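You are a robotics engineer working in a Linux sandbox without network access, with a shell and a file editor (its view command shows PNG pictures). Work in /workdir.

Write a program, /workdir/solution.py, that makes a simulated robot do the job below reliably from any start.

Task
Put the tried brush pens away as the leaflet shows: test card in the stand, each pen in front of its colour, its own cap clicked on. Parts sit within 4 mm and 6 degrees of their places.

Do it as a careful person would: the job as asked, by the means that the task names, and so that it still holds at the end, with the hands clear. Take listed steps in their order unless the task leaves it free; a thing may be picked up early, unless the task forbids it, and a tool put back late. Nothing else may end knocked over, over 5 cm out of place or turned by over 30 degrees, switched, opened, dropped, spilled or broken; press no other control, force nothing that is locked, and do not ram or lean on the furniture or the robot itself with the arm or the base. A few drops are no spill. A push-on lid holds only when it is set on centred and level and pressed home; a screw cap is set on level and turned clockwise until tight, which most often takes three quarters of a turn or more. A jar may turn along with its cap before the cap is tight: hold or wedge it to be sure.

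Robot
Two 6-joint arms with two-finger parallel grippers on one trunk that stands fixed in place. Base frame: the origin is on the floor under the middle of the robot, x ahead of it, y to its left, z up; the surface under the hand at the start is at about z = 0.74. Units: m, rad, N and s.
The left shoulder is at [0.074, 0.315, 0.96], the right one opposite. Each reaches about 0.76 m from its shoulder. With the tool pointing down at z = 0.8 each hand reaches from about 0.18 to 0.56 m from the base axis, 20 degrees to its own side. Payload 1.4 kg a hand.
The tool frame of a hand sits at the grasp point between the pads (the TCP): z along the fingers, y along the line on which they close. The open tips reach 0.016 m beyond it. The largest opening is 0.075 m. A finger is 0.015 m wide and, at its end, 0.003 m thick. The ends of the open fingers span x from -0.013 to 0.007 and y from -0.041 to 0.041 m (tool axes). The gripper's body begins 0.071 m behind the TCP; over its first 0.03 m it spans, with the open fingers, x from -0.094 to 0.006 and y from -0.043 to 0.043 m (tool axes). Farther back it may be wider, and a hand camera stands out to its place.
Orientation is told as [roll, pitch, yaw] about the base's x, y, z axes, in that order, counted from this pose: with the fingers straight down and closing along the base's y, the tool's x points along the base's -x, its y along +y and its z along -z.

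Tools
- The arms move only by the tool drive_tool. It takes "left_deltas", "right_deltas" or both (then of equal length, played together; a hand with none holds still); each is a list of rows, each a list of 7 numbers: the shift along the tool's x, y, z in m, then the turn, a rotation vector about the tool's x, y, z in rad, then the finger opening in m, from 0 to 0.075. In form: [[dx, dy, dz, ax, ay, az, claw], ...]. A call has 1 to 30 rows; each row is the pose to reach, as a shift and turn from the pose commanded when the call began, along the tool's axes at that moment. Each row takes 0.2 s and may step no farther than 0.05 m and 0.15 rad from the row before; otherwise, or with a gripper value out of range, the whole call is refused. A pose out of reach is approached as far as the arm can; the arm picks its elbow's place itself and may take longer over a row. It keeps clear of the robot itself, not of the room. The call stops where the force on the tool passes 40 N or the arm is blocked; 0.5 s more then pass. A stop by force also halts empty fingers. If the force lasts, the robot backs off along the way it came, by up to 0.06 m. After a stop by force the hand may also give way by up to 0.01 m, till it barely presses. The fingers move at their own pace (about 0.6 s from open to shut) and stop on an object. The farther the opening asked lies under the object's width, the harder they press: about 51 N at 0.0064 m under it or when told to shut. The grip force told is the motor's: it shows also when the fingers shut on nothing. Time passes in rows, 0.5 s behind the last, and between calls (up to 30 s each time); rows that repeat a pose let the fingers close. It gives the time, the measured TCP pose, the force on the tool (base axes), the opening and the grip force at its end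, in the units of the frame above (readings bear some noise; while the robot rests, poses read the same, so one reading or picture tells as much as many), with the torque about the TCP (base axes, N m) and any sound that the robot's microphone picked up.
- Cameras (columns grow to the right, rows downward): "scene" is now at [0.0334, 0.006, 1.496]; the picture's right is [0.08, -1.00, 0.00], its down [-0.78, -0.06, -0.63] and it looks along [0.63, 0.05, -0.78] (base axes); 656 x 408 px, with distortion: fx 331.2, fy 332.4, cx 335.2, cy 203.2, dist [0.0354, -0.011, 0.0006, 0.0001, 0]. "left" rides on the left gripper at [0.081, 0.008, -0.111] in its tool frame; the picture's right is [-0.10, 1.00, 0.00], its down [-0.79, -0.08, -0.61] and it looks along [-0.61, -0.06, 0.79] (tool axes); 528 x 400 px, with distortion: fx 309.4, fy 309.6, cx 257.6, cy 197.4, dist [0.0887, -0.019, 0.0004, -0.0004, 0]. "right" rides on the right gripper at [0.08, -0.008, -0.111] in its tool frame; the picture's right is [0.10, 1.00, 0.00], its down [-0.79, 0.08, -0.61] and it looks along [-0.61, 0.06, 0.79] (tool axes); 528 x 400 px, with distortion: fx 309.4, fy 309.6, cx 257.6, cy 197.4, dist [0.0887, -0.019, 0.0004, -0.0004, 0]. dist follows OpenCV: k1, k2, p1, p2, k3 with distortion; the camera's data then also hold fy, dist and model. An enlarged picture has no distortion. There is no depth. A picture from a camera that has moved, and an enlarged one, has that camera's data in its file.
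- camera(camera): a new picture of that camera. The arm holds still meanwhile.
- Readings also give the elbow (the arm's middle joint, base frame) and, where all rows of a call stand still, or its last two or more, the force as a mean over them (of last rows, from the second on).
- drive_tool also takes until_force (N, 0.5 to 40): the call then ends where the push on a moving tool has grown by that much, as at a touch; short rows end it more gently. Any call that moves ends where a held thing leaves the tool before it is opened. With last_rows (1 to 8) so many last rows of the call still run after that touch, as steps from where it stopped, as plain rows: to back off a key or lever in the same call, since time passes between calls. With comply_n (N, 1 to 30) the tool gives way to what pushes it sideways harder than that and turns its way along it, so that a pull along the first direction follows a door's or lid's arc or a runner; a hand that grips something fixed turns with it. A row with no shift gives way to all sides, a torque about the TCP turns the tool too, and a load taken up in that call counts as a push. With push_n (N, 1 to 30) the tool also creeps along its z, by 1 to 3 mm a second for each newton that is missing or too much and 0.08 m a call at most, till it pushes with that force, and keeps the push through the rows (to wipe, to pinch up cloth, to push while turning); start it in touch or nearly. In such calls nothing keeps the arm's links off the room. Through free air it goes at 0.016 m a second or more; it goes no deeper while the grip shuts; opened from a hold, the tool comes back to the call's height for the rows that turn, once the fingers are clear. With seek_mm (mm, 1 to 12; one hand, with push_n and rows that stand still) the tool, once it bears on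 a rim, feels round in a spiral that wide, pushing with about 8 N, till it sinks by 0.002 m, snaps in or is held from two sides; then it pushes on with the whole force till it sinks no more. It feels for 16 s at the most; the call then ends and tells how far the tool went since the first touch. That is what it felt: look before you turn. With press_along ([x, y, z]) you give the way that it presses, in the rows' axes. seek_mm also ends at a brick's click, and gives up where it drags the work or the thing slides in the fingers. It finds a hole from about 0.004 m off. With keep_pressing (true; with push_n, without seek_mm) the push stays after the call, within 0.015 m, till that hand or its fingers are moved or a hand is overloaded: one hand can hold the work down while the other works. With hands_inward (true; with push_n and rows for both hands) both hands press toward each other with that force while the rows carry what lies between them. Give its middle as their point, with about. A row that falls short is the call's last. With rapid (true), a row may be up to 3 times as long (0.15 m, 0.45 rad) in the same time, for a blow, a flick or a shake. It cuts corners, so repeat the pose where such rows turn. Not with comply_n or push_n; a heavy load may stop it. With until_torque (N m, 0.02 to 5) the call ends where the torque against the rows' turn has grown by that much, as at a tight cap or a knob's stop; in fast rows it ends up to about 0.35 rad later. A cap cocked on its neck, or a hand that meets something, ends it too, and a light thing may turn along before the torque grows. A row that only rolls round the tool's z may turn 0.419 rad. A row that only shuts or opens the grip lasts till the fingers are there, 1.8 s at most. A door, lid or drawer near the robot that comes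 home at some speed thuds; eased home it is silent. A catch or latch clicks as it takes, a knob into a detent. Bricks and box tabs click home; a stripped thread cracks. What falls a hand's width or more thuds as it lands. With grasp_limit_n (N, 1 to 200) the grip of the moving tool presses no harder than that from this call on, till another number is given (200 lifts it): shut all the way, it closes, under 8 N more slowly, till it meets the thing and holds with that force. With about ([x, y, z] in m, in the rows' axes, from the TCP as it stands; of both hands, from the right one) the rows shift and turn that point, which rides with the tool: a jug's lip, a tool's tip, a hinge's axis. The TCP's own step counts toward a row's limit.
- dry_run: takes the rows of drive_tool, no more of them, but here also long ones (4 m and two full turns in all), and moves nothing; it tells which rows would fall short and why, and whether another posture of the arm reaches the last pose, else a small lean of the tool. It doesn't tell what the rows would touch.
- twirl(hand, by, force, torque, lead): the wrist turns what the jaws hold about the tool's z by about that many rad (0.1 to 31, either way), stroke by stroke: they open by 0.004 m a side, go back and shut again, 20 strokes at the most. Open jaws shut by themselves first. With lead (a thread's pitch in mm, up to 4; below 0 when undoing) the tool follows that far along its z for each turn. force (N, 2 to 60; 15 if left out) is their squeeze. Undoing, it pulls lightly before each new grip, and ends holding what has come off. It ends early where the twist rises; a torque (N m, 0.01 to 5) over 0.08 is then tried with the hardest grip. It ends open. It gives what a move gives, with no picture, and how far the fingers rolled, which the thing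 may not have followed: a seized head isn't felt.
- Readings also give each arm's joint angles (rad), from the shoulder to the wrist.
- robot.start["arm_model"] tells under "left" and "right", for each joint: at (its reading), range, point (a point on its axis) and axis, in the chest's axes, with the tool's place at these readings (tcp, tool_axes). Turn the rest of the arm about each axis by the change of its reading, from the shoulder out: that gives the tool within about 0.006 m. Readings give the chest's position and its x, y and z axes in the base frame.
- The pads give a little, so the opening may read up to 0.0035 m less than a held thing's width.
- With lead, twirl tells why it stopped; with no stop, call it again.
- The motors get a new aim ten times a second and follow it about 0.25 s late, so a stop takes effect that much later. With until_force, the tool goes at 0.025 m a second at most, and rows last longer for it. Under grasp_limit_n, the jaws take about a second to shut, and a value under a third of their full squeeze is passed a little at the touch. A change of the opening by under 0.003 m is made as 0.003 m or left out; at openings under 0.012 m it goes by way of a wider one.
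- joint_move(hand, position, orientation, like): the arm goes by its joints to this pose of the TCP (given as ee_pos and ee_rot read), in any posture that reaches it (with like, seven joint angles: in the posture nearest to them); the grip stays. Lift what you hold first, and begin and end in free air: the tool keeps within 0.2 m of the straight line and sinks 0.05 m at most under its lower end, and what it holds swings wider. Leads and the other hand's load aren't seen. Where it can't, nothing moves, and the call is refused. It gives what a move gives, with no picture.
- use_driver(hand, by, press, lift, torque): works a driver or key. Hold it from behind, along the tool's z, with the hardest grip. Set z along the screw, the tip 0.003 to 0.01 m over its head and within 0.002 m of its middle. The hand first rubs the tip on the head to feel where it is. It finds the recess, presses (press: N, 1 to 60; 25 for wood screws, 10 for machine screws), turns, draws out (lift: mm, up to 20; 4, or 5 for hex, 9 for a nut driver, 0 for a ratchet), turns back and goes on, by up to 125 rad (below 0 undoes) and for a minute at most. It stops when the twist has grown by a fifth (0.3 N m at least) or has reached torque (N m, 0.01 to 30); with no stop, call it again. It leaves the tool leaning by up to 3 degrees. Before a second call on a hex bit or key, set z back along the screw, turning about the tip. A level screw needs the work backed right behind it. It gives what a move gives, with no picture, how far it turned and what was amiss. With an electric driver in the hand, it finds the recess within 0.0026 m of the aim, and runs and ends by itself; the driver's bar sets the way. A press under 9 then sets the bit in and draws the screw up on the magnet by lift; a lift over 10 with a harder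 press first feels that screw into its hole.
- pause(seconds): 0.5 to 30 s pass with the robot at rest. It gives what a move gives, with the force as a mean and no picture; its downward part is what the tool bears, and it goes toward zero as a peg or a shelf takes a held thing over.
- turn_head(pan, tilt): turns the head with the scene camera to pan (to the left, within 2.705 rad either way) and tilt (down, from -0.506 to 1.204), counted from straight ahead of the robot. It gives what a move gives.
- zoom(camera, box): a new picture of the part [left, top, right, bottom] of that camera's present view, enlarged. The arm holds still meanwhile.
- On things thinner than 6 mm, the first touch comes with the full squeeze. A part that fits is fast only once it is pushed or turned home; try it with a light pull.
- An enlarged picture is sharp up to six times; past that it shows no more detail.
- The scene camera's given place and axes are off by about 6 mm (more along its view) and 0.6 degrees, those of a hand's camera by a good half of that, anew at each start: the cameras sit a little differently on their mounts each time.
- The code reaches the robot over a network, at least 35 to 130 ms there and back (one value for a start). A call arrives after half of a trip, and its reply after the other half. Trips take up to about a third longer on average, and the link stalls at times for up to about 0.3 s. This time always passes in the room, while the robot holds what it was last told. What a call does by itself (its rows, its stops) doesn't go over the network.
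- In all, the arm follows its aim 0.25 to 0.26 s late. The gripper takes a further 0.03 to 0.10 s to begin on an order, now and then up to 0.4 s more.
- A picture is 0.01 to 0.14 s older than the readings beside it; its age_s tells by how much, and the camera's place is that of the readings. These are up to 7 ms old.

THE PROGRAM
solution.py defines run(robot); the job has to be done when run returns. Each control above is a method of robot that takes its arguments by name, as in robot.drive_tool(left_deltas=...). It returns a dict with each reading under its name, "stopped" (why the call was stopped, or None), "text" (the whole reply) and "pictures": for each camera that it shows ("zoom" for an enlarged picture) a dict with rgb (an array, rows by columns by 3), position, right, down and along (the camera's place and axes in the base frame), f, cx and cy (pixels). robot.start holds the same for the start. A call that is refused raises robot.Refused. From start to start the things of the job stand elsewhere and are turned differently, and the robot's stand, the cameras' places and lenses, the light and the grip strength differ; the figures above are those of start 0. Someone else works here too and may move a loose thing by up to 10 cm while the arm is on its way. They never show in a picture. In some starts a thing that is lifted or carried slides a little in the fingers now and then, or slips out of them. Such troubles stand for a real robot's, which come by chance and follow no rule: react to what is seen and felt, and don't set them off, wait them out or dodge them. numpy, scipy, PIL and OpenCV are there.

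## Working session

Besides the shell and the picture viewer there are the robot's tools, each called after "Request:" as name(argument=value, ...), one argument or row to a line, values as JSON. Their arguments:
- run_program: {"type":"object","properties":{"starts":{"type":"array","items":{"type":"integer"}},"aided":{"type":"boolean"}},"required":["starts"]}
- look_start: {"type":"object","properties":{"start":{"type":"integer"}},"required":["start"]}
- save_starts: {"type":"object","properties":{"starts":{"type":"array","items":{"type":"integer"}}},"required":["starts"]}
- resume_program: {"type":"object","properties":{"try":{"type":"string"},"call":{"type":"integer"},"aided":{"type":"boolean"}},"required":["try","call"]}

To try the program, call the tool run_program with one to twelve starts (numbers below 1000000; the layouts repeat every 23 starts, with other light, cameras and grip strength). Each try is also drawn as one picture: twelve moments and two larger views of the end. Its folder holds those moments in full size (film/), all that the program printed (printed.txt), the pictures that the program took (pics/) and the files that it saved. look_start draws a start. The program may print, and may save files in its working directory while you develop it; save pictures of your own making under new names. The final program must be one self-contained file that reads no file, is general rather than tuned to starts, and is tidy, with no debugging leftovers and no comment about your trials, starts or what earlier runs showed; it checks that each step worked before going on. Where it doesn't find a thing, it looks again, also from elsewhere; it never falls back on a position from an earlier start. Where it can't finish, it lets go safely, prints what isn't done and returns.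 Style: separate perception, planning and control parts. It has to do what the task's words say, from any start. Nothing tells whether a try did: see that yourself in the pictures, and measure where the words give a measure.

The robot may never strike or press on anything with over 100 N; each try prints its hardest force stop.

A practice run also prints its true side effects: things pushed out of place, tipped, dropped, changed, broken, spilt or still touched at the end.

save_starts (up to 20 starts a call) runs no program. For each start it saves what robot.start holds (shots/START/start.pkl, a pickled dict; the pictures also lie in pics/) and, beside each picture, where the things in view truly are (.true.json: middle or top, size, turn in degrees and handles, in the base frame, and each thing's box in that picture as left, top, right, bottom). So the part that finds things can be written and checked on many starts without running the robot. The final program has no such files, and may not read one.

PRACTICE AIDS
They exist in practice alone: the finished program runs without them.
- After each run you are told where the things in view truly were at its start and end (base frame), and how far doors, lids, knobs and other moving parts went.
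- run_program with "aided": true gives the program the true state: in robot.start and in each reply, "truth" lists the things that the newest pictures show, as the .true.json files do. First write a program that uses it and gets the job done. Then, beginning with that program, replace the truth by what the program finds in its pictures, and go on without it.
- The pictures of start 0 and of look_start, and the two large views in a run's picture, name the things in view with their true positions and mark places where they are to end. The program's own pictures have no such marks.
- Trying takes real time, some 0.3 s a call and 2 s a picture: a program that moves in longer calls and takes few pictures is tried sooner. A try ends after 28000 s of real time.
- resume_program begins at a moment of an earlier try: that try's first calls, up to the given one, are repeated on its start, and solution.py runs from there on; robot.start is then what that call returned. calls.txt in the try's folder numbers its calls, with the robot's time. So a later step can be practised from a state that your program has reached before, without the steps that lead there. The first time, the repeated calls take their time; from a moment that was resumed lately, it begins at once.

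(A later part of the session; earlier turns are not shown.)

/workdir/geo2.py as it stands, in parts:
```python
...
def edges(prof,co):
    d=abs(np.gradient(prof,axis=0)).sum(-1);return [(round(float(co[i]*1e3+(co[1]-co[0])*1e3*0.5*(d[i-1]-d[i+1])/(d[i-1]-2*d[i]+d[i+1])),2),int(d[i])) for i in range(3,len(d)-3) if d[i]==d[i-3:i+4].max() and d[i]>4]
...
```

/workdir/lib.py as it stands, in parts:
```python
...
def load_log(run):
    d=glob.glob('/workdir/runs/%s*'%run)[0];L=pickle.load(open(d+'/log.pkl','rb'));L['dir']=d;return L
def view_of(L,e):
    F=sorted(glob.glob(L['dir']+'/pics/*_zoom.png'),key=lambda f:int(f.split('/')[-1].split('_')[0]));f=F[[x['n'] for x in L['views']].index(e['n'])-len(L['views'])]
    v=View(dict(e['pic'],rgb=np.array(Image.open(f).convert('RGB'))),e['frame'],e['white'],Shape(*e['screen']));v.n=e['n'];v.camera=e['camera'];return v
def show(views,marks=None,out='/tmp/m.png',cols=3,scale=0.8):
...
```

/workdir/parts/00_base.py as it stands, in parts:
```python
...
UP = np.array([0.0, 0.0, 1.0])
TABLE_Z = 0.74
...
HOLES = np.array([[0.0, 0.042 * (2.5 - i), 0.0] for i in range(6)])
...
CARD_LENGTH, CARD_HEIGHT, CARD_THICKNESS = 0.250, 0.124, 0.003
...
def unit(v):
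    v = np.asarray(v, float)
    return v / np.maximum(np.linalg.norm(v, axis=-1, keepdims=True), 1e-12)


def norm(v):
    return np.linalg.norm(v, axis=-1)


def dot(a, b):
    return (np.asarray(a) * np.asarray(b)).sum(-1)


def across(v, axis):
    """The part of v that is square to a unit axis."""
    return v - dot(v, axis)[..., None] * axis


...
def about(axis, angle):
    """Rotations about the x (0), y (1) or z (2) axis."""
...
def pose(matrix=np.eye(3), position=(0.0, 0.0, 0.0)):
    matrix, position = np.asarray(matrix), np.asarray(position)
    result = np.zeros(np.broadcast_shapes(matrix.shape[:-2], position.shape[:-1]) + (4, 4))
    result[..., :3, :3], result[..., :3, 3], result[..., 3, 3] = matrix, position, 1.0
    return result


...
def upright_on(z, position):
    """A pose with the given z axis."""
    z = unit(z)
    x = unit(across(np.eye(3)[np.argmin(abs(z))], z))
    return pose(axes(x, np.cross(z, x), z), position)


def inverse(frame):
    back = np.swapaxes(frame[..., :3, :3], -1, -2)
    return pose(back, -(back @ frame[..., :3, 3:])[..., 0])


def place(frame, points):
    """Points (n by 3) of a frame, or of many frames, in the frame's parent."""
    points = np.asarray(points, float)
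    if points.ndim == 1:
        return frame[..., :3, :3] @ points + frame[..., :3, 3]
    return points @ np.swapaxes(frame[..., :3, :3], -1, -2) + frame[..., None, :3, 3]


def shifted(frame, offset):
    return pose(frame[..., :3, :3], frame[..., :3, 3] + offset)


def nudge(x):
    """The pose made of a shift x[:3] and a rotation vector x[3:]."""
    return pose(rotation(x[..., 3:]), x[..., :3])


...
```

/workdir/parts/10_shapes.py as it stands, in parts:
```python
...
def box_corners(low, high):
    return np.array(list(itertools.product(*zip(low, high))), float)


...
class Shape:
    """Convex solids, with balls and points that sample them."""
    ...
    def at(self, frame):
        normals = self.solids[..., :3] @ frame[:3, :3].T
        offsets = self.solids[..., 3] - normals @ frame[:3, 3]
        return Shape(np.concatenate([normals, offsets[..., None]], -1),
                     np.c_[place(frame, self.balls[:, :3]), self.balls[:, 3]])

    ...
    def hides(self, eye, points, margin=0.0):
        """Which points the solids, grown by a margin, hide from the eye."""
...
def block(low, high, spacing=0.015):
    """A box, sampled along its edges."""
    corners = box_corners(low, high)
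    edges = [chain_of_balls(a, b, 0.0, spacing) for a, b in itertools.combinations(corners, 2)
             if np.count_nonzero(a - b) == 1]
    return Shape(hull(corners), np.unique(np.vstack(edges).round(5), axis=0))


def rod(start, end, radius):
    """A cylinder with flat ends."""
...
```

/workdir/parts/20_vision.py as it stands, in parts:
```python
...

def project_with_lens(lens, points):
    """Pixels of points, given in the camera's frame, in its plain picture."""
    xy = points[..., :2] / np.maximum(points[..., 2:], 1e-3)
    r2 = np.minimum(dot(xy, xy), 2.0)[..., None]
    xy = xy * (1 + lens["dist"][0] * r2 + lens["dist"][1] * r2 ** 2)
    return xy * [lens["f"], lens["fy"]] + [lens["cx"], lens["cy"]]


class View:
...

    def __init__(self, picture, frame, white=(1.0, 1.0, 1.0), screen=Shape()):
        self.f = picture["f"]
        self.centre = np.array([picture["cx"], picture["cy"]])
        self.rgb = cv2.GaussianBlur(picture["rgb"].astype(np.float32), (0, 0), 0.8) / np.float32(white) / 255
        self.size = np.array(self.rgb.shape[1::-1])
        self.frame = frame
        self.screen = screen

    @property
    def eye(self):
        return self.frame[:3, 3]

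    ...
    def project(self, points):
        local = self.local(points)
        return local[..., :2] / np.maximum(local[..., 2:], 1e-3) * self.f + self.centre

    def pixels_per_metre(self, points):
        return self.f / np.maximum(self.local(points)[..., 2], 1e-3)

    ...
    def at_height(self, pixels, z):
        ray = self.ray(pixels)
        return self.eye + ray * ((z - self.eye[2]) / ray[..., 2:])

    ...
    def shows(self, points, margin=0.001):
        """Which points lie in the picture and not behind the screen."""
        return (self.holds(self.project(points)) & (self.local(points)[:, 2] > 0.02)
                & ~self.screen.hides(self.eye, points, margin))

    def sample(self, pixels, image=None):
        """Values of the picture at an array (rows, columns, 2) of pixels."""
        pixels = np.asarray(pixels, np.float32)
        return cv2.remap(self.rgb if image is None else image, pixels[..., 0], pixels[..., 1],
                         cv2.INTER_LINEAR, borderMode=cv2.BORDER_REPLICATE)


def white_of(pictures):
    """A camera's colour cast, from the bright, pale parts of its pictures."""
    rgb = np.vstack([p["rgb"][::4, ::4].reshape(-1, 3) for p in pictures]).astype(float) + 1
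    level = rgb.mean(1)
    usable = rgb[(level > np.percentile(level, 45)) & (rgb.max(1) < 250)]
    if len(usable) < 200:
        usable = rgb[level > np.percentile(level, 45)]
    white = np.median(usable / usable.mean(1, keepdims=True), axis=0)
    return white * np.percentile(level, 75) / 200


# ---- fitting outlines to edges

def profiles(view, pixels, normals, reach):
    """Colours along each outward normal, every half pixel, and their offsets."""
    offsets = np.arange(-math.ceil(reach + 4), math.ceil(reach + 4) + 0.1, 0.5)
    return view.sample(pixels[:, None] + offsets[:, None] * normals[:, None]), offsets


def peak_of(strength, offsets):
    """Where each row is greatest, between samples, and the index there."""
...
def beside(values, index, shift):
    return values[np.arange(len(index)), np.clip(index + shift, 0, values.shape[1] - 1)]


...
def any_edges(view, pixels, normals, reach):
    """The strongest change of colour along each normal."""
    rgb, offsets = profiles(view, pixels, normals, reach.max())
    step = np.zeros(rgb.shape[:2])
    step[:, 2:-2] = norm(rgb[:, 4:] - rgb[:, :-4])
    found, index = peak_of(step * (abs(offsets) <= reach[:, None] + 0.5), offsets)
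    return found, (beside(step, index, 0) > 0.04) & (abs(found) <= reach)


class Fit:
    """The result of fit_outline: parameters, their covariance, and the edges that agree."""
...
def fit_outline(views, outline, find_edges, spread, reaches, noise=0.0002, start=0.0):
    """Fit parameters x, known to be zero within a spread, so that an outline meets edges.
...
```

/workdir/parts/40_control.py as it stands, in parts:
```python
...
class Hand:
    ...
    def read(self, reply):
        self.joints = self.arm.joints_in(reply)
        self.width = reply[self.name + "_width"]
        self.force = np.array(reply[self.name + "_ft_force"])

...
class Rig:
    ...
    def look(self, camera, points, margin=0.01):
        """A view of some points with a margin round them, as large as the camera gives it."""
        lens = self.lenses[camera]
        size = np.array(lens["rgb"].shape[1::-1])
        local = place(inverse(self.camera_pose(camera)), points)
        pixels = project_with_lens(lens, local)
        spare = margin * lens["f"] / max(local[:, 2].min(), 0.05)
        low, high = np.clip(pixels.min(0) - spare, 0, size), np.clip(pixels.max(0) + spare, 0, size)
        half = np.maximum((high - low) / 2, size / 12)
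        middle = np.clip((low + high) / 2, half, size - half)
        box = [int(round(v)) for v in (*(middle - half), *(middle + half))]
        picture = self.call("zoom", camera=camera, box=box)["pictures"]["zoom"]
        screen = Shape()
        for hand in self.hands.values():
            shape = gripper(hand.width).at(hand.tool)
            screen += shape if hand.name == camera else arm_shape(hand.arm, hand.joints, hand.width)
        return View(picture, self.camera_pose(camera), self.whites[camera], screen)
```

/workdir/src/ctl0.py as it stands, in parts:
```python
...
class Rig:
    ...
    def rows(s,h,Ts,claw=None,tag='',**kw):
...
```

```bash
cd /workdir; cat > t7.py <<'E'
exec(open('lib.py').read())
SS=(0,1,3,5,6,10,19);vs=[]
for s in SS:
    L=load_log('009_start%d'%s if s!=1 else '009_start1');T=L['truth']
    print(s,L['stand'][:2,3],round(np.degrees(np.arctan2(L['stand'][1,0],L['stand'][0,0])),2),[(k,t['centre'],t['size'],t['yaw'],t['tilt']) for k,t in T.items() if not any(x in k for x in ('brush pen','cap','test card','notched','peg')) or 'leaf' in k])
    print('   real',{c:round(np.mean([e['real'] for e in L['calls'] if e['control']==c]),2) for c in ('zoom','drive_tool')},[L['views'][-1]['white']])
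    if s in (3,5,19): vs+=[view_of(L,e) for e in L['views'] if e['tag']=='close']
show(vs,scale=0.68)
E
sed -i "s#d=glob.glob('/workdir/runs/%s\*'%run)\[0\]#d=sorted(glob.glob('/workdir/runs/%s*'%run),key=len)[0]#" lib.py; timeout 100 python3 t7.py
```

```text
0 [0.5264 0.132 ] -0.33 [('pink pen stand', [0.55, 0.13, 0.76], [0.276, 0.086, 0.04], -90.0, 0), ('leaflet', [0.746, 0.152, 0.873], [0.42, 0.193, 0.265], -91.0, 0), ('wooden card rest', [0.575, -0.155, 0.751], [0.12, 0.05, 0.022], -85.0, 0)]
   real {'zoom': np.float64(0.96), 'drive_tool': np.float64(2.44)} [array([1.0638, 1.0932, 1.1489])]
1 [ 0.6094 -0.0165] 0.34 [('pink pen stand', [0.65, -0.02, 0.76], [0.276, 0.086, 0.04], -90.0, 0), ('leaflet', [0.851, 0.124, 0.873], [0.42, 0.193, 0.265], -82.0, 0), ('wooden card rest', [0.687, -0.365, 0.751], [0.12, 0.05, 0.022], -80.0, 0)]
   real {'zoom': np.float64(0.94), 'drive_tool': np.float64(2.32)} [array([0.9786, 1.016 , 1.1267])]
3 [0.6314 0.0351] -0.05 [('pink pen stand', [0.65, 0.03, 0.76], [0.276, 0.086, 0.04], -90.0, 0), ('leaflet', [0.895, 0.147, 0.873], [0.42, 0.193, 0.265], -86.0, 0), ('wooden card rest', [0.741, -0.273, 0.751], [0.12, 0.05, 0.022], -62.0, 0)]
   real {'zoom': np.float64(0.84), 'drive_tool': np.float64(2.29)} [array([1.196 , 1.177 , 1.2331])]
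5 [ 0.6422 -0.0252] -0.17 [('leaflet', [0.83, 0.125, 0.873], [0.42, 0.193, 0.265], -88.0, 0), ('pink pen stand', [0.65, -0.02, 0.76], [0.276, 0.086, 0.04], -90.0, 0), ('wooden card rest', [0.737, -0.35, 0.751], [0.12, 0.05, 0.022], -85.0, 0)]
   real {'zoom': np.float64(0.9), 'drive_tool': np.float64(2.29)} [array([1.2015, 1.1071, 1.1747])]
6 [0.5869 0.1313] 0.01 [('pink pen stand', [0.6, 0.13, 0.76], [0.276, 0.086, 0.04], -90.0, 0), ('leaflet', [0.796, 0.23, 0.873], [0.42, 0.193, 0.265], -81.0, 0), ('wooden card rest', [0.774, -0.127, 0.751], [0.12, 0.05, 0.022], -63.0, 0)]
   real {'zoom': np.float64(0.92), 'drive_tool': np.float64(2.35)} [array([0.9979, 1.0578, 1.1578])]
10 [ 0.5825 -0.0072] 0.19 [('pink pen stand', [0.6, -0.02, 0.76], [0.276, 0.086, 0.04], -90.0, 0), ('leaflet', [0.829, 0.049, 0.873], [0.42, 0.193, 0.265], -98.0, 0), ('wooden card rest', [0.796, -0.315, 0.751], [0.12, 0.05, 0.022], -118.0, 0)]
   real {'zoom': np.float64(1.03), 'drive_tool': np.float64(2.49)} [array([1.2368, 1.1705, 1.2601])]
19 [ 0.5342 -0.0737] -0.18 [('leaflet', [0.715, 0.067, 0.873], [0.42, 0.193, 0.265], -88.0, 0), ('pink pen stand', [0.55, -0.07, 0.76], [0.276, 0.086, 0.04], -90.0, 0), ('wooden card rest', [0.649, -0.328, 0.751], [0.12, 0.05, 0.022], -88.0, 0)]
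   real {'zoom': np.float64(0.98), 'drive_tool': np.float64(2.27)} [array([1.0392, 1.0432, 1.1664])]
```

View /tmp/m.png

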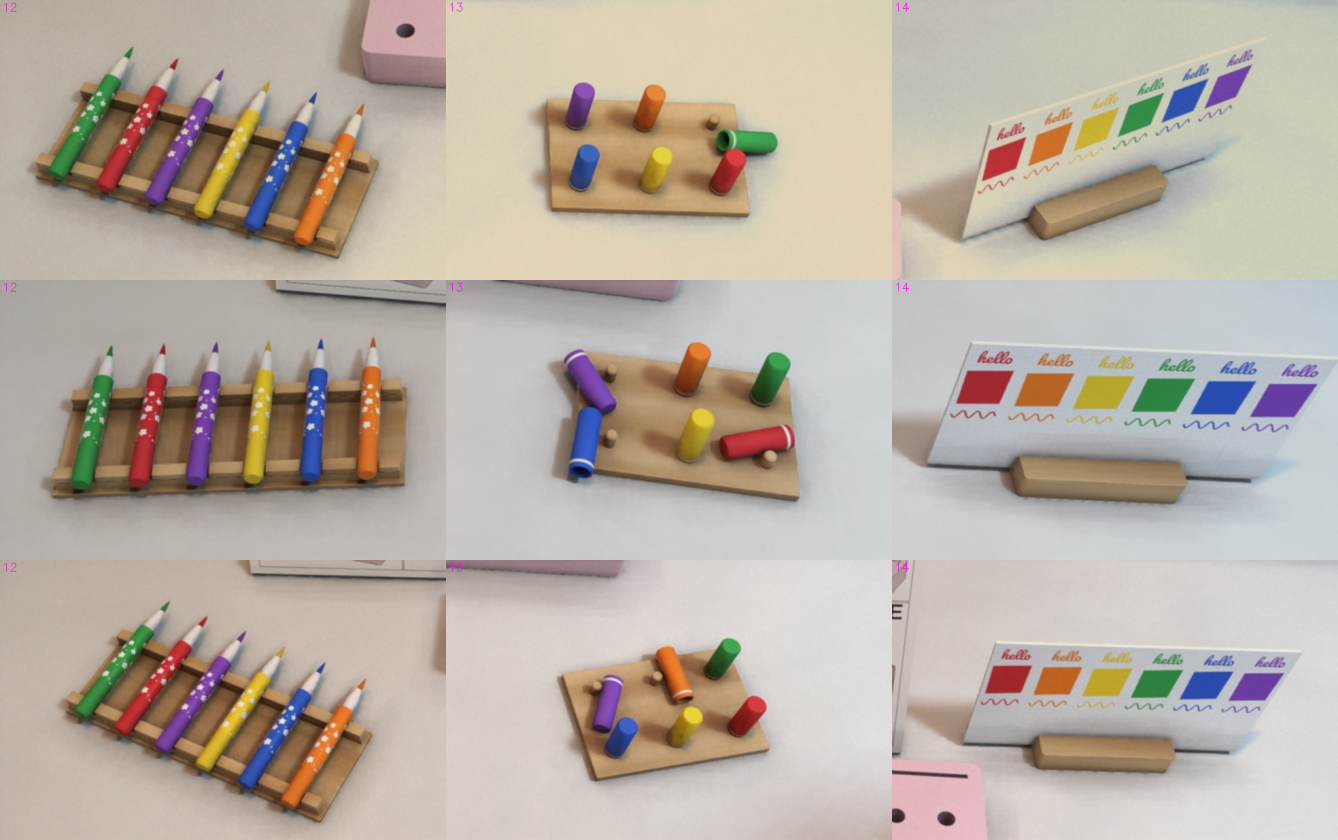

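```bash
cd /workdir; cat > t8.py <<'E'
exec(open('lib.py').read())
import matplotlib;matplotlib.use('Agg');import matplotlib.pyplot as plt
SS=(0,1,3,5,6,10,19);fig,ax=plt.subplots(7,3,figsize=(15,11))
for r,s in enumerate(SS):
    L=load_log('009_start%d'%s)
    for c,cam in enumerate(('scene','left','right')):
        P=[]
        for e in L['views']:
            if e['camera']==cam and e['tag'] in('close','brush','cap','test card'):
                v=view_of(L,e);hsv=cv2.cvtColor(v.rgb,cv2.COLOR_RGB2HSV);g=cv2.morphologyEx(v.rgb,cv2.MORPH_GRADIENT,np.ones((3,3))).max(-1)
                P.append(hsv[(g<0.06)&(hsv[...,2]>0.15)])
        P=np.vstack(P);H=np.histogram2d((P[:,0]+30)%360-30,P[:,1],[np.arange(-30,331,2),np.arange(0,1.01,0.02)])[0]
        ax[r,c].imshow(np.log1p(H.T),origin='lower',extent=(-30,330,0,1),aspect='auto',cmap='magma',vmax=8);ax[r,c].set_xticks(range(-30,331,30));ax[r,c].text(150,0.9,'%d %s'%(s,cam),color='w')
plt.tight_layout(pad=0.2);plt.savefig('/tmp/m.png',dpi=90)
E
timeout 100 python3 t8.py
```

```text
Traceback (most recent call last):
  File "/workdir/t8.py", line 2, in <module>
    import matplotlib;matplotlib.use('Agg');import matplotlib.pyplot as plt
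    ^^^^^^^^^^^^^^^^^
ModuleNotFoundError: No module named 'matplotlib'
```

View /tmp/m.png

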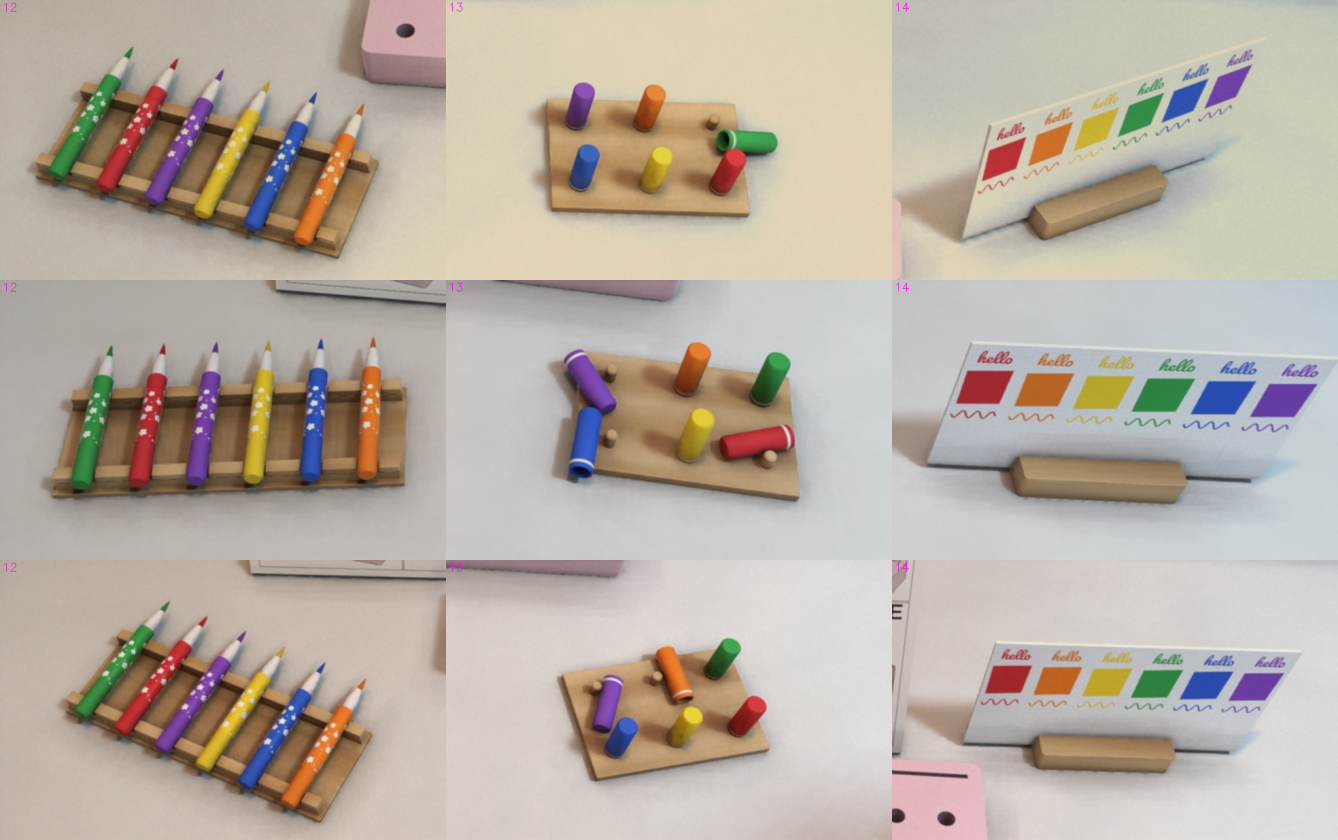

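```bash
cd /workdir; echo "import os
if os.path.exists('/tmp/m.png'): os.remove('/tmp/m.png')" >> lib.py; cat > t8.py <<'E'
exec(open('lib.py').read())
SS=(0,1,3,5,6,10,19);rows=[]
for r,s in enumerate(SS):
    L=load_log('009_start%d'%s);row=[]
    for c,cam in enumerate(('scene','left','right')):
        P=[]
        for e in L['views']:
            if e['camera']==cam and e['tag'] in('close','brush','cap','test card'):
                v=view_of(L,e);hsv=cv2.cvtColor(v.rgb,cv2.COLOR_RGB2HSV);g=cv2.morphologyEx(v.rgb,cv2.MORPH_GRADIENT,np.ones((3,3))).max(-1)
                P.append(hsv[(g<0.06)&(hsv[...,2]>0.15)])
        P=np.vstack(P);H=np.histogram2d((P[:,0]+30)%360-30,P[:,1],[np.arange(-30,331,1),np.arange(0,1.001,0.01)])[0]
        im=cv2.applyColorMap((np.log1p(H.T[::-1])/6*255).clip(0,255).astype('u1'),cv2.COLORMAP_MAGMA);im=np.ascontiguousarray(im)
        im[::20,::2]=(0,120,0);im[::2,::30]=(0,120,0);im[-1]=255;im[:,-1]=255;cv2.putText(im,'%d %s'%(s,cam[0]),(182,12),0,0.4,(255,255,255));row.append(im)
    rows.append(np.hstack(row))
cv2.imwrite('/tmp/m.png',cv2.resize(np.vstack(rows),None,fx=1.25,fy=1.25,interpolation=cv2.INTER_LINEAR))
E
timeout 100 python3 t8.py
```

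```text
(no output)
```

View /tmp/m.png

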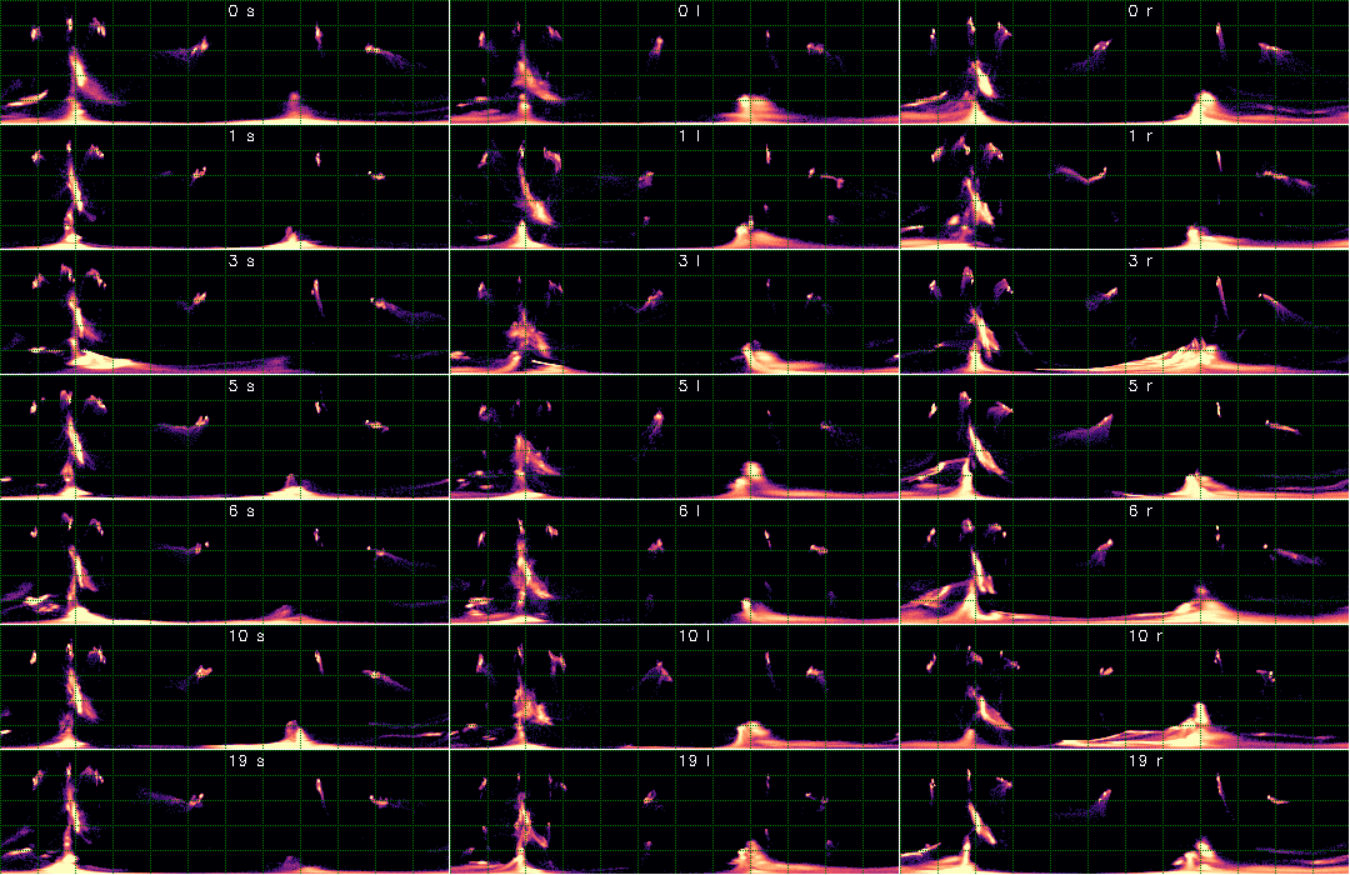

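```bash
cd /workdir; python3 - <<'E'
p='/workdir/parts/20_vision.py';s=open(p).read()
s=s.replace('''def project_with_lens''','''# Hue, half the range of hues (degrees) and least saturation.
COLOURS = {"red": (0, 13, 0.50), "orange": (24, 9, 0.68), "yellow": (50, 14, 0.57),
           "green": (120, 42, 0.38), "blue": (226, 14, 0.45), "purple": (278, 32, 0.38)}
WOOD = (38, 17, 0.32)


def project_with_lens''',1)
s=s.replace('''    def __init__(self, picture, frame, white=(1.0, 1.0, 1.0), screen=Shape()):
''','''    def __init__(self, picture, frame, white=(1.0, 1.0, 1.0), screen=Shape(), camera="scene"):
''').replace('''        self.screen = screen

''','''        self.screen = screen
        self.camera = camera
        self.tints = {}

''',1)
s=s.replace('''                         cv2.INTER_LINEAR, borderMode=cv2.BORDER_REPLICATE)
''','''                         cv2.INTER_LINEAR,
                         borderMode=cv2.BORDER_REPLICATE if image is None else cv2.BORDER_CONSTANT)

    def tint(self, colour):
        """How surely each pixel has a colour, "any" of them, or that of "wood"."""
        if colour == "any":
            return np.max([self.tint(name) for name in COLOURS], axis=0)
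        if colour not in self.tints:
            middle, half, least = WOOD if colour == "wood" else COLOURS[colour]
            hue, saturation, value = cv2.split(cv2.cvtColor(self.rgb, cv2.COLOR_RGB2HSV))
            off = abs((hue - middle + 180) % 360 - 180)
            self.tints[colour] = (np.clip((half - off) / 4 + 0.5, 0, 1) * np.clip(value / 0.04 - 1.5, 0, 1)
                                  * np.clip((saturation - least) / 0.08 + 0.5, 0, 1))
        return self.tints[colour]
''')
s=s.replace('''def profiles(view, pixels, normals, reach):
    """Colours along each outward normal, every half pixel, and their offsets."""
    offsets = np.arange(-math.ceil(reach + 4), math.ceil(reach + 4) + 0.1, 0.5)
    return view.sample(pixels[:, None] + offsets[:, None] * normals[:, None]), offsets
''','''def profiles(view, pixels, normals, reach, image=None):
    """The picture along each outward normal, every half pixel, and the offsets."""
    offsets = np.arange(-math.ceil(reach + 6), math.ceil(reach + 6) + 0.1, 0.5)
    return view.sample(pixels[:, None] + offsets[:, None] * normals[:, None], image), offsets


def colour_steps(rgb):
    steps = np.zeros(rgb.shape[:2])
    steps[:, 2:-2] = norm(rgb[:, 4:] - rgb[:, :-4])
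    return steps
''')
s=s.replace('''    step = np.zeros(rgb.shape[:2])
    step[:, 2:-2] = norm(rgb[:, 4:] - rgb[:, :-4])
    found, index = peak_of(step * (abs(offsets) <= reach[:, None] + 0.5), offsets)
    return found, (beside(step, index, 0) > 0.04) & (abs(found) <= reach)
''','''    steps = colour_steps(rgb)
    found, index = peak_of(steps * (abs(offsets) <= reach[:, None] + 0.5), offsets)
    return found, (beside(steps, index, 0) > 0.04) & (abs(found) <= reach)


def edges_of(colour):
    """A finder of the edges where a colour ends."""

    def find(view, pixels, normals, reach):
        rgb, offsets = profiles(view, pixels, normals, reach.max())
        tint = profiles(view, pixels, normals, reach.max(), view.tint(colour))[0]
        sums = np.cumsum(tint, 1)
        fall = np.zeros_like(tint)
        fall[:, 8:-8] = (2 * sums[:, 8:-8] - sums[:, :-16] - sums[:, 16:]) / 8
        nearness = np.clip(1 - 0.3 * (offsets / (reach[:, None] + 1.5)) ** 2, 0, 1)
        rough, index = peak_of(fall * nearness * (abs(offsets) <= reach[:, None] + 1.5), offsets)
        window = abs(offsets - rough[:, None] - 0.7) <= 2.3
        found = peak_of(colour_steps(rgb) * window, offsets)[0]
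        return found, (beside(fall, index, 0) > 0.4) & (abs(found) <= reach + 1)

    return find
''')
open(p,'w').write(s)
p='/workdir/parts/40_control.py';s=open(p).read()
s=s.replace("self.whites[camera], screen)","self.whites[camera], screen, camera)")
open(p,'w').write(s)
p='/workdir/lib.py';s=open(p).read()
s=s.replace("Shape(*e['screen']));v.n=e['n'];v.camera=e['camera']","Shape(*e['screen']),e['camera']);v.n=e['n']")
open(p,'w').write(s)
E
cat > parts/25_things.py <<'E'


# ---- pens, caps and the card
#
# A pen's frame lies at its butt and a cap's at its mouth, with z up as they end in the stand.
# The card's lies in the middle of its lower edge, with z up and x out of its back.

class Cylinder:
    """A pen or a cap: a coloured body, maybe with a thinner point on it."""

    def __init__(self, name, radius, body, length):
        self.name, self.radius, self.body, self.length = name, radius, body, length
        self.width = 2 * radius
        self.middle = np.array([0.0, 0.0, body / 2])
        self.corners = box_corners([-radius, -radius, 0], [radius, radius, length])
        self.shape = rod([0, 0, 0], [0, 0, body], radius)
        if length > body:
            self.shape += rod([0, 0, body], [0, 0, length], 0.004)

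    def bearings(self, frames, view):
        """The axis, the way across it and the way toward the eye that is square to it."""
        axis = frames[..., :3, 2]
        toward = unit(across(view.eye - frames[..., :3, 3], axis))
        return axis, np.cross(axis, toward), toward

    def probes(self, frames, view):
        """Points that should show the colour, and points just outside that should not."""
        axis, side, _ = (v[:, None] for v in self.bearings(frames, view))
        base, r = frames[:, None, :3, 3], self.radius
        along = np.linspace(0.004, self.body - 0.004, 8)[:, None]
        inner = [base + along * axis + share * r * side for share in (-0.65, 0.0, 0.65)]
        outer = [base + along * axis + share * r * side for share in (-1.4, 1.4)]
        for end, sign in ((base, -1), (base + self.body * axis, 1)):
            sight = unit(view.eye - end)
            onward, bulge = sign * unit(across(axis, sight)), r * abs(dot(axis, sight))[..., None]
            shares = np.array([-0.35, -0.12, 0.12, 0.35])[:, None]
            inner.append(end + (bulge - 0.002) * onward + shares * r * side)
            outer.append(end + (bulge + 0.0025) * onward + shares * r * side)
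        return np.concatenate(inner, 1), np.concatenate(outer, 1)

    def outline(self, frame, view):
        """The body's outline as the view shows it, in the form that fit_outline takes."""
        axis, side, toward = self.bearings(frame, view)
        line = frame[:3, 3] + np.linspace(0.003, self.body - 0.003, int(self.body / 0.002))[:, None] * axis
        lean = self.radius / norm(across(view.eye - line[0], axis))
        points = [line + self.radius * (sign * math.sqrt(max(0, 1 - lean ** 2)) * side + lean * toward)
                  for sign in (-1, 1)]
        onward, inside = [p + 1e-4 * axis for p in points], [line, line]
        angles = np.linspace(-1.1, 1.1, 11)[:, None]
        for end, sign in ((frame[:3, 3], -1), (frame[:3, 3] + self.body * axis, 1)):
            bulge = -np.sign(dot(view.eye - end, sign * axis)) * toward
            for target, turned in ((points, angles), (onward, angles + 0.01)):
                target.append(end + (self.radius - 0.0003) * (np.cos(turned) * bulge + np.sin(turned) * side))
            inside.append(np.tile(end - sign * 0.01 * axis, (len(angles), 1)))
        points = np.vstack(points)
        return points, np.vstack(onward), np.vstack(inside), np.ones(len(points), bool)

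    def marking(self, frame, view, colour):
        """How well the white marks and the point show where this way round has them."""
        _, side, toward = self.bearings(frame, view)

        def seen(low, high, depth):
            heights = np.linspace(low, high, 16)[:, None, None] * frame[:3, 2]
            angles = np.linspace(-0.6, 0.6, 5)[:, None]
            points = frame[:3, 3] + heights + depth * (np.cos(angles) * toward + np.sin(angles) * side)
            rgb = view.sample(view.project(points))
            shown = view.shows(points.reshape(-1, 3)).reshape(points.shape[:2])
            paleness = rgb.min(-1) / np.maximum(rgb.max(-1), 0.01)
            return paleness * shown, view.sample(view.project(points), view.tint(colour)) * shown

        if self.length == self.body:
            ring = np.median(seen(0.001, 0.012, self.radius)[0], axis=1)
            return ring[3:12].max() - max(ring[:5].min(), ring[9:].min())
        return (seen(0.06, 0.09, self.radius)[0].mean()
                + seen(self.length - 0.013, self.length - 0.004, 0.001)[1].mean())

    def reversed(self, frame):
        return frame @ pose(about(0, math.pi), [0, 0, self.body])


class Card:
    """The test card, known by its six squares of colour."""

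    name = "card"
    width = CARD_THICKNESS
    SQUARE, SQUARE_Z = 0.032, 0.082
    middle = np.array([0.0, 0.0, CARD_HEIGHT / 2])
    corners = box_corners([-width / 2, -CARD_LENGTH / 2, 0], [width / 2, CARD_LENGTH / 2, CARD_HEIGHT])
    shape = block(corners[0], corners[-1], 0.01)
    squares = HOLES + [-width / 2, 0, SQUARE_Z]

    def __init__(self):
        half, shares = self.SQUARE / 2, np.linspace(-0.75, 0.75, 5)[:, None]
        ways = np.array([[0, 1, 0], [0, 0, 1], [0, -1, 0], [0, 0, -1]], float)
        sides = [(half * (out + shares * along), along, out) for out, along in zip(ways, np.roll(ways, 1, 0))]
        self.edges = [np.vstack([square + points + step for square in self.squares for points, step in pairs])
                      for pairs in ([(p, 0) for p, _, _ in sides], [(p, 1e-4 * along) for p, along, _ in sides],
                                    [(p, -1e-3 * out) for p, _, out in sides])]
        self.inner = (self.squares[:, None] + 0.65 * half * (ways + np.roll(ways, 1, 0))).reshape(-1, 3)
        self.outer = (self.squares[:, None] + 1.3 * half * ways).reshape(-1, 3)

    def probes(self, frames, view):
        return place(frames, self.inner), place(frames, self.outer)

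    def outline(self, frame, view):
        facing = dot(unit(view.eye - place(frame, self.middle)), -frame[:3, 0]) > 0.15
        return [place(frame, points) for points in self.edges] + [np.full(len(self.edges[0]), facing)]

    def colours(self, frame, view):
        """The squares' colours from left to right; None unless each shows once."""
        pixels = view.project(place(frame, self.inner)).reshape(6, 4, 2)
        shares = np.array([view.sample(pixels, view.tint(name)).mean(1) for name in COLOURS])
        names = [list(COLOURS)[i] for i in shares.argmax(0)]
        return names if len(set(names)) == 6 and shares.max(0).min() > 0.3 else None


PEN = Cylinder("pen", 0.007, 0.097, 0.132)
CAP = Cylinder("cap", 0.0075, 0.045, 0.045)
CARD = Card()


def likeness(views, kind, colour, frames):
    """How well a part at each frame fills its colour in the views; 1 at best."""
    total = 0.0
    for view in views:
        inner, outer = (view.sample(view.project(points), view.tint(colour)).mean(1)
                        for points in kind.probes(frames, view))
        total = total + inner - outer
    return total / len(views)


class Guess:
    """A part's pose, with its spread in shift and turn about the axes of a pivot frame."""

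    def __init__(self, frame, pivot, shift, turn):
        self.frame, self.pivot = frame, pivot
        self.spread = np.r_[np.broadcast_to(shift, 3), np.broadcast_to(turn, 3)]

    def moved(self, x):
        return self.pivot @ nudge(x) @ inverse(self.pivot) @ self.frame


def search(views, kind, colour, guess, random):
    """The move from a guess that makes a part fill its colour best."""
    mean, covariance = np.zeros(6), np.eye(6) * 1.5
    for _ in range(7):
        x = np.vstack([mean, random.multivariate_normal(mean, covariance, 700)])
        score = likeness(views, kind, colour, guess.moved(x * guess.spread)) - 0.008 * dot(x, x)
        best = x[np.argsort(-score)[:40]]
        mean, covariance = best[:10].mean(0), 1.3 * np.cov(best.T) + 1e-4 * np.eye(6)
    return mean * guess.spread


def measure(views, kind, colour, guess, slack, random=None):
    """A part's pose from its edges in some views, and the Fit.

    Each view may be off sideways by its slack. With `random`, a wide search comes first.
    """
    start = np.zeros(6 + 2 * len(views))
    if random is not None:
        start[:6] = search(views, kind, colour, guess, random)

    def outline(x, view):
        i = 6 + 2 * views.index(view)
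        return kind.outline(shifted(guess.moved(x[:6]), view.frame[:3, :2] @ x[i:i + 2]), view)

    fit = fit_outline(views, outline, edges_of(colour), np.r_[guess.spread, np.repeat(slack, 2)],
                      (0.004, 0.003, 0.002, 0.001), noise=0.0001, start=start)
    return guess.moved(fit.x[:6]), fit


def right_way_round(views, kind, colour, frame):
    """A cylinder's frame or its reverse, as its marks tell, and how plainly they tell."""
    lead = sum(kind.marking(frame, view, colour) - kind.marking(kind.reversed(frame), view, colour)
               for view in views)
    return (frame if lead > 0 else kind.reversed(frame)), abs(lead)


def find_cylinders(view, kind, colour, screen):
    """Rough poses of such a part lying or standing on the table, best first, with their likeness."""
    scale = view.pixels_per_metre(view.at_height(view.size / 2, TABLE_Z))
    mask = cv2.morphologyEx((view.tint(colour) > 0.5).astype(np.uint8), cv2.MORPH_CLOSE,
                            np.ones((int(0.004 * scale) + 2,) * 2))
    mask = cv2.morphologyEx(mask, cv2.MORPH_OPEN, np.ones((int(0.004 * scale) + 1,) * 2))
    _, _, stats, centres = cv2.connectedComponentsWithStats(mask)
    yaws = np.arange(24) * math.pi / 24
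    ways = [(np.array([math.cos(yaw), math.sin(yaw), 0]), TABLE_Z + 0.013) for yaw in yaws]
    if kind is CAP:
        ways.append((UP, BOARD_Z + kind.body / 2))
    found = []
    for area, centre in zip(stats[1:, 4] / scale ** 2, centres[1:]):
        spot = view.at_height(centre, TABLE_Z + 0.015)
        if 0.2 < area / (kind.width * kind.body) < 1.9 and not screen.hides(view.eye, spot[None])[0]:
            frames = np.array([upright_on(axis, view.at_height(centre, z) - (kind.body / 2 + off) * axis)
                               for axis, z in ways for off in (-0.004, 0.0, 0.004)])
            scores = likeness([view], kind, colour, frames)
            found.append((scores.max(), frames[scores.argmax()]))
    return sorted(found, key=lambda item: -item[0])


def lying_guess(kind, frame, shift, height):
    """A guess for a part that rests on something: loose sideways, firm in height and tilt."""
    pivot = pose(position=place(frame, kind.middle))
    return Guess(frame, pivot, [shift, shift, height], [0.04, 0.04, 0.15])


# ---- the things that stand about; their frames lie on the floor under their middles

BOARD_Z = 0.748


def match_upright(view, image, points, weights, low, high, step):
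    """The frame (x, y and yaw between low and high) at which weighted points of a thing
    gather most from an image, and how much."""
    low, high = np.array(low, float), np.array(high, float)
    lever = norm(points[:, :2]).max()
    for size in (step, step / 3, step / 9):
        steps = np.array([size, size, size / lever])
        scale = view.pixels_per_metre(np.r_[(low + high)[:2] / 2, TABLE_Z])
        blurred = cv2.GaussianBlur(image, (0, 0), max(0.4 * size * scale, 0.8))
        xs, ys, yaws = (np.arange(a, b + d / 2, d) for a, b, d in zip(low, high, steps))
        spots = np.array([[x, y, 0.0] for x in xs for y in ys])
        scores = np.array([view.sample(view.project(spots[:, None] + points @ about(2, yaw).T), blurred) @ weights
                           for yaw in yaws])
        i, j = np.unravel_index(scores.argmax(), scores.shape)
        best = np.r_[spots[j, :2], yaws[i]]
        low, high = best - 1.4 * steps, best + 1.4 * steps
    return pose(about(2, best[2]), np.r_[best[:2], 0.0]), scores.max()


def weighted(inner, outer):
    return np.vstack([inner, outer]), np.r_[np.full(len(inner), 1 / len(inner)), np.full(len(outer), -1 / len(outer))]


def rectangle(half_x, half_y, z):
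    corners = np.array([[-half_x, -half_y, z], [half_x, -half_y, z], [half_x, half_y, z], [-half_x, half_y, z]])
    return np.vstack([np.linspace(a, b, 8, endpoint=False) for a, b in zip(corners, np.roll(corners, 1, 0))])


def find_board(view, half_x, half_y, z, low, high):
    """The frame of a wooden board of a known size, and its likeness."""
    image = np.maximum(view.tint("wood"), 0.5 * view.tint("any"))
    inner = np.vstack([rectangle(half_x - 0.004, half_y - 0.004, z), rectangle(half_x / 2, half_y / 2, z)[::2]])
    points, weights = weighted(inner, rectangle(half_x + 0.005, half_y + 0.005, z - 0.003))
    return match_upright(view, image, points, weights, [*low, -1.6], [*high, 1.6], 0.012)


def find_card(view, low, high):
    """The rough frame of the card standing in its rest, and its likeness."""
    raised = pose(position=[0, 0, CARD_REST_Z])
    points, weights = weighted(place(raised, CARD.inner), place(raised, CARD.outer))
    frame, score = match_upright(view, view.tint("any"), points, weights, [*low, -1.1], [*high, 1.1], 0.008)
    return frame @ raised, score


CARD_REST_Z = 0.746
E
cat > t9.py <<'E'
exec(open('lib.py').read())
SS=(0,1,3,5,6,10,19);rng=np.random.default_rng(0)
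for s in SS:
    L=load_log('009_start%d'%s);T=L['truth'];stand=L['stand'];ts=pose(np.eye(3),np.array(T['pink pen stand']['centre'])+[-0.0178,0,0.02]);W=ts@inverse(stand)
    V={}
    for e in L['views']: V.setdefault(e['tag'],[]).append(view_of(L,e))
    t=time.time();f,sc=find_card(V['tile'][2],(0.5,-0.5),(0.88,0.0));g=Guess(f,pose(position=place(f,CARD.middle)),[.004,.004,.001],[.003,.04,.05])
    f1,fit=measure([V['close'][2]],CARD,'any',g,[0.001]);f2,fit2=measure([V['close'][2]]+V['test card'],CARD,'any',g,[0.002,0.001,0.001])
    c=T['pen test card'];d=lambda f:(np.r_[(place(W@f,CARD.middle)-c['centre'])*1e3,np.degrees(np.arctan2(f[1,0],f[0,0]))-90-c['yaw'],np.degrees(np.arccos(f[2,2]))]).round(1)
    print(s,'card',round(sc,2),d(f1),round(fit.support,2),d(f2),round(fit2.support,2),CARD.colours(f1,V['close'][2])==list(COLOURS),round(time.time()-t,1))
    for kind,tile,cl,tag,nm in ((PEN,0,0,'brush','%s brush pen'),(CAP,1,1,'cap','%s pen cap')):
        o=[]
        for col in COLOURS:
            c=T[nm%col];F=find_cylinders(V['tile'][tile],kind,col,CARD.shape.at(f1)+block([0.1,-.3,-.04],[.4,.4,.3],1).at(stand))
            if not F: o.append(col+' none');continue
            sc,f=F[0];f,fit=measure([V['close'][cl]],kind,col,lying_guess(kind,f,.004,.004),[.0005],rng);f,lead=right_way_round([V['close'][cl]],kind,col,f)
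            e1=(place(W@f,[0,0,kind.length/2])-c['centre'])*1e3
            f2,fit2=measure([V['close'][cl]]+V[tag],kind,col,lying_guess(kind,f,.004,.006),[.002,.001,.001],rng);e2=(place(W@f2,[0,0,kind.length/2])-c['centre'])*1e3
            o.append('%s %.2f/%.2f/%.2f [%.0f %.0f %.0f|%.0f %.0f %.0f] t%.0f/%d'%(col[0],sc,fit.support,lead,*e1,*e2,np.degrees(np.arccos(f2[2,2])),c['tilt']))
        print('   ',' '.join(o))
E
timeout 400 python3 t9.py
```

```text
0 card 1.0 [ 1.1 -0.6  0.   0.   3.6] 0.88 [ 2.8 -0.9  1.2 -0.   3.5] 0.87 True 0.4
    r 0.72/0.77/0.78 [4 6 -6|-1 2 -3] t91/90 o 0.41/0.48/0.65 [-24 4 -5|-29 1 -1] t90/90 y 0.52/0.79/0.75 [2 2 -4|-1 0 -3] t91/90 g 0.77/0.74/0.78 [4 6 -6|-0 2 -3] t90/90 b 0.72/0.85/0.81 [4 3 -6|-0 -0 -3] t91/90 p 0.75/0.84/0.77 [4 5 -5|-0 1 -3] t91/90
    r 0.94/0.97/0.01 [2 -1 2|1 0 2] t0/0 o 0.84/0.89/0.64 [3 -1 -3|1 0 -1] t91/90 y 0.96/0.86/0.02 [2 -0 -1|1 0 2] t1/0 g 0.84/0.97/0.00 [3 -1 -1|0 0 3] t0/0 b 0.83/1.00/0.02 [3 -1 -1|0 -0 2] t1/0 p 0.81/1.00/0.01 [0 -0 4|1 0 3] t3/0
1 card 1.0 [ 1.2 -1.4  0.5  0.6  2.8] 0.78 [-0.3 -0.4  0.7  0.6  2.9] 0.91 True 0.4
    r 0.75/0.85/0.72 [3 3 -5|2 4 -3] t91/90 o 0.41/0.48/0.83 [-23 -3 -6|-24 -2 -1] t91/90 y 0.69/0.84/0.73 [5 2 -6|3 3 -2] t91/90 g 0.71/0.73/0.70 [4 4 -5|2 4 -2] t90/90 b 0.67/0.82/0.79 [4 2 -6|3 4 -3] t90/90 p 0.72/0.84/0.75 [4 3 -6|3 4 -2] t90/90
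    r 0.89/0.91/0.09 [1 -1 2|1 -0 1] t1/0 o 0.54/0.76/0.01 [3 -1 -3|1 1 2] t89/90 y 0.91/0.88/0.04 [1 -1 1|2 -1 2] t5/0 g 0.75/0.62/0.50 [2 -1 -2|2 -1 -1] t90/90 b 0.86/0.94/0.68 [1 -1 -2|1 0 1] t92/90 p 0.80/0.89/0.47 [2 -1 -3|1 0 0] t92/90
3 card 0.99 [ 1.6  0.4  0.3 -0.   1.8] 0.74 [-0.7 -0.1  1.4  0.1  1.9] 0.78 True 0.4
    r 0.68/0.81/0.78 [4 3 -6|-5 -0 3] t90/90 o 0.47/0.47/0.71 [-23 7 -6|-23 5 -3] t95/90 y 0.71/0.76/0.77 [4 2 -6|-3 -2 -2] t90/90 g 0.67/0.75/0.77 [4 3 -6|-3 -2 -4] t90/90 b 0.54/0.82/0.78 [3 1 -5|-5 -3 -4] t90/90 p 0.65/0.82/0.76 [4 3 -5|-4 -2 -4] t90/90
    r 0.89/0.95/0.00 [2 -2 1|-1 0 2] t180/0 o 0.80/0.89/0.06 [-0 -1 4|-1 -0 2] t0/0 y 0.94/0.92/0.05 [2 -1 0|-1 -0 1] t1/0 g 0.69/0.56/0.39 [2 -3 -1|-0 1 -2] t90/113 b 0.75/1.00/0.02 [1 -1 4|-1 0 1] t0/0 p 0.75/0.92/0.02 [4 -1 -2|-1 1 1] t0/0
5 card 1.0 [ 0.2 -1.5  0.6  0.2  3. ] 0.76 [-2.1 -2.  -0.1  0.2  3.8] 0.83 True 0.4
    r 0.67/0.80/0.71 [5 4 -6|0 1 -4] t92/90 o 0.41/0.75/0.61 [-3 -1 4|0 -2 -5] t91/90 y 0.60/0.81/0.70 [4 2 -5|0 -1 -4] t91/90 g 0.59/0.75/0.71 [4 2 -5|0 0 -4] t91/90 b 0.60/0.82/0.75 [4 1 -5|0 -2 -5] t90/90 p 0.61/0.82/0.72 [4 2 -5|0 -0 -4] t91/90
    r 0.80/0.86/0.62 [1 -1 -1|1 -0 1] t89/90 o 0.69/0.98/0.01 [3 -1 -1|2 -0 2] t3/0 y 0.86/0.95/0.01 [0 -0 4|2 -0 1] t2/0 g 0.71/1.00/0.00 [1 -0 3|2 -0 3] t3/0 b 0.83/0.95/0.67 [2 -1 -2|2 0 -1] t91/90 p 0.81/0.85/0.51 [2 -1 -2|1 -0 0] t89/90
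6 card 1.0 [ 1.2 -0.2  0.4  0.   1.4] 0.7 [ 0.4 -0.9  0.3  0.2  1.8] 0.75 True 0.5
    r 0.83/0.79/0.89 [5 5 -6|3 1 -3] t91/90 o 0.44/0.45/0.57 [-21 17 -6|-25 14 1] t90/90 y 0.73/0.85/0.85 [5 4 -7|2 -0 -4] t90/90 g 0.74/0.72/0.87 [5 5 -6|4 1 -3] t91/90 b 0.67/0.80/0.89 [5 4 -7|2 -1 -4] t90/90 p 0.69/0.75/0.78 [6 5 -8|2 0 -3] t91/90
    r 0.75/0.83/0.00 [-6 4 3|-2 1 2] t92/90 o 0.83/0.95/0.06 [-2 0 4|-0 -0 2] t1/0 y 0.95/0.98/0.03 [1 0 -1|0 0 0] t1/0 g 0.84/0.98/0.00 [3 -1 -2|1 0 1] t177/0 b 0.84/0.92/0.59 [-2 -1 4|-0 -0 0] t89/90 p 0.83/0.97/0.01 [3 0 -2|0 1 -0] t1/0
10 card 0.83 [-19.4 -37.1   0.4  -0.7   2.4] 0.54 [-19.7 -38.5   0.7   0.    2.3] 0.64 False 0.5
    r 0.88/0.84/0.80 [5 5 -6|0 1 -1] t91/90 o 0.59/0.77/0.76 [3 2 -5|1 -1 -3] t90/90 y 0.85/0.78/0.79 [4 3 -6|1 -0 -3] t91/90 g 0.87/0.81/0.78 [4 4 -5|2 2 -4] t91/90 b 0.77/0.86/0.81 [4 3 -6|1 -0 -3] t91/90 p 0.83/0.87/0.80 [4 3 -5|1 0 -3] t91/90
    r 0.85/0.98/0.56 [3 -2 -2|-0 -1 1] t88/90 o 0.38/0.65/0.02 [-8 4 15|-10 5 8] t11/112 y 0.87/0.94/0.11 [3 -2 -2|1 -0 -3] t1/0 g 0.76/0.74/0.51 [3 -2 -2|1 -1 -2] t90/90 b 0.84/0.98/0.01 [0 0 4|0 0 1] t0/0 p 0.83/1.00/0.00 [3 -1 -1|0 0 -1] t1/0
19 card 1.0 [ 0.5 -1.3  0.3 -0.3  3.4] 0.87 [-0.3 -1.6  0.8 -0.2  3.8] 0.93 True 0.5
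    r 0.75/0.81/0.82 [4 3 -6|2 1 -4] t91/90 o 0.45/0.48/0.58 [-23 11 -6|-25 11 -2] t91/90 y 0.41/0.51/0.04 [-11 7 -5|2 0 -3] t91/90 g 0.43/0.73/0.73 [2 1 -3|2 1 -2] t91/90 b 0.65/0.81/0.79 [5 3 -7|2 0 -3] t91/90 p 0.69/0.79/0.78 [5 3 -7|2 1 -3] t91/90
    r 0.87/0.94/0.00 [3 -3 -1|0 -1 3] t0/0 o 0.82/0.86/0.57 [1 -1 -2|1 0 -1] t91/90 y 0.88/0.95/0.00 [3 -2 -2|0 -1 0] t0/0 g 0.77/1.00/0.00 [3 -2 -2|-0 -1 2] t180/0 b 0.80/0.98/0.04 [-0 -1 4|-0 -0 2] t0/0 p 0.86/0.52/0.00 [-8 4 17|-10 5 19] t15/90
```

```bash
cd /workdir; cat > t10.py <<'E'
exec(open('lib.py').read())
ims=[]
for s,k in ((0,0),(19,0),(1,1),(6,1),(10,1),(19,1)):
    L=load_log('009_start%d'%s);v=[view_of(L,e) for e in L['views'] if e['tag']=='close'][k]
    a=v.rgb.copy();m=np.max([v.tint(c) for c in COLOURS],0);import copy;w=copy.copy(v);w.rgb=np.dstack([v.tint('orange')+v.tint('yellow'),v.tint('yellow')+v.tint('green')+.4*v.tint('wood'),v.tint('red')+v.tint('blue')+v.tint('purple')]);ims+=[v,w] if k==0 else [v]
show(ims,cols=4,scale=0.55)
E
timeout 400 python3 t10.py
```

```text
(no output)
```

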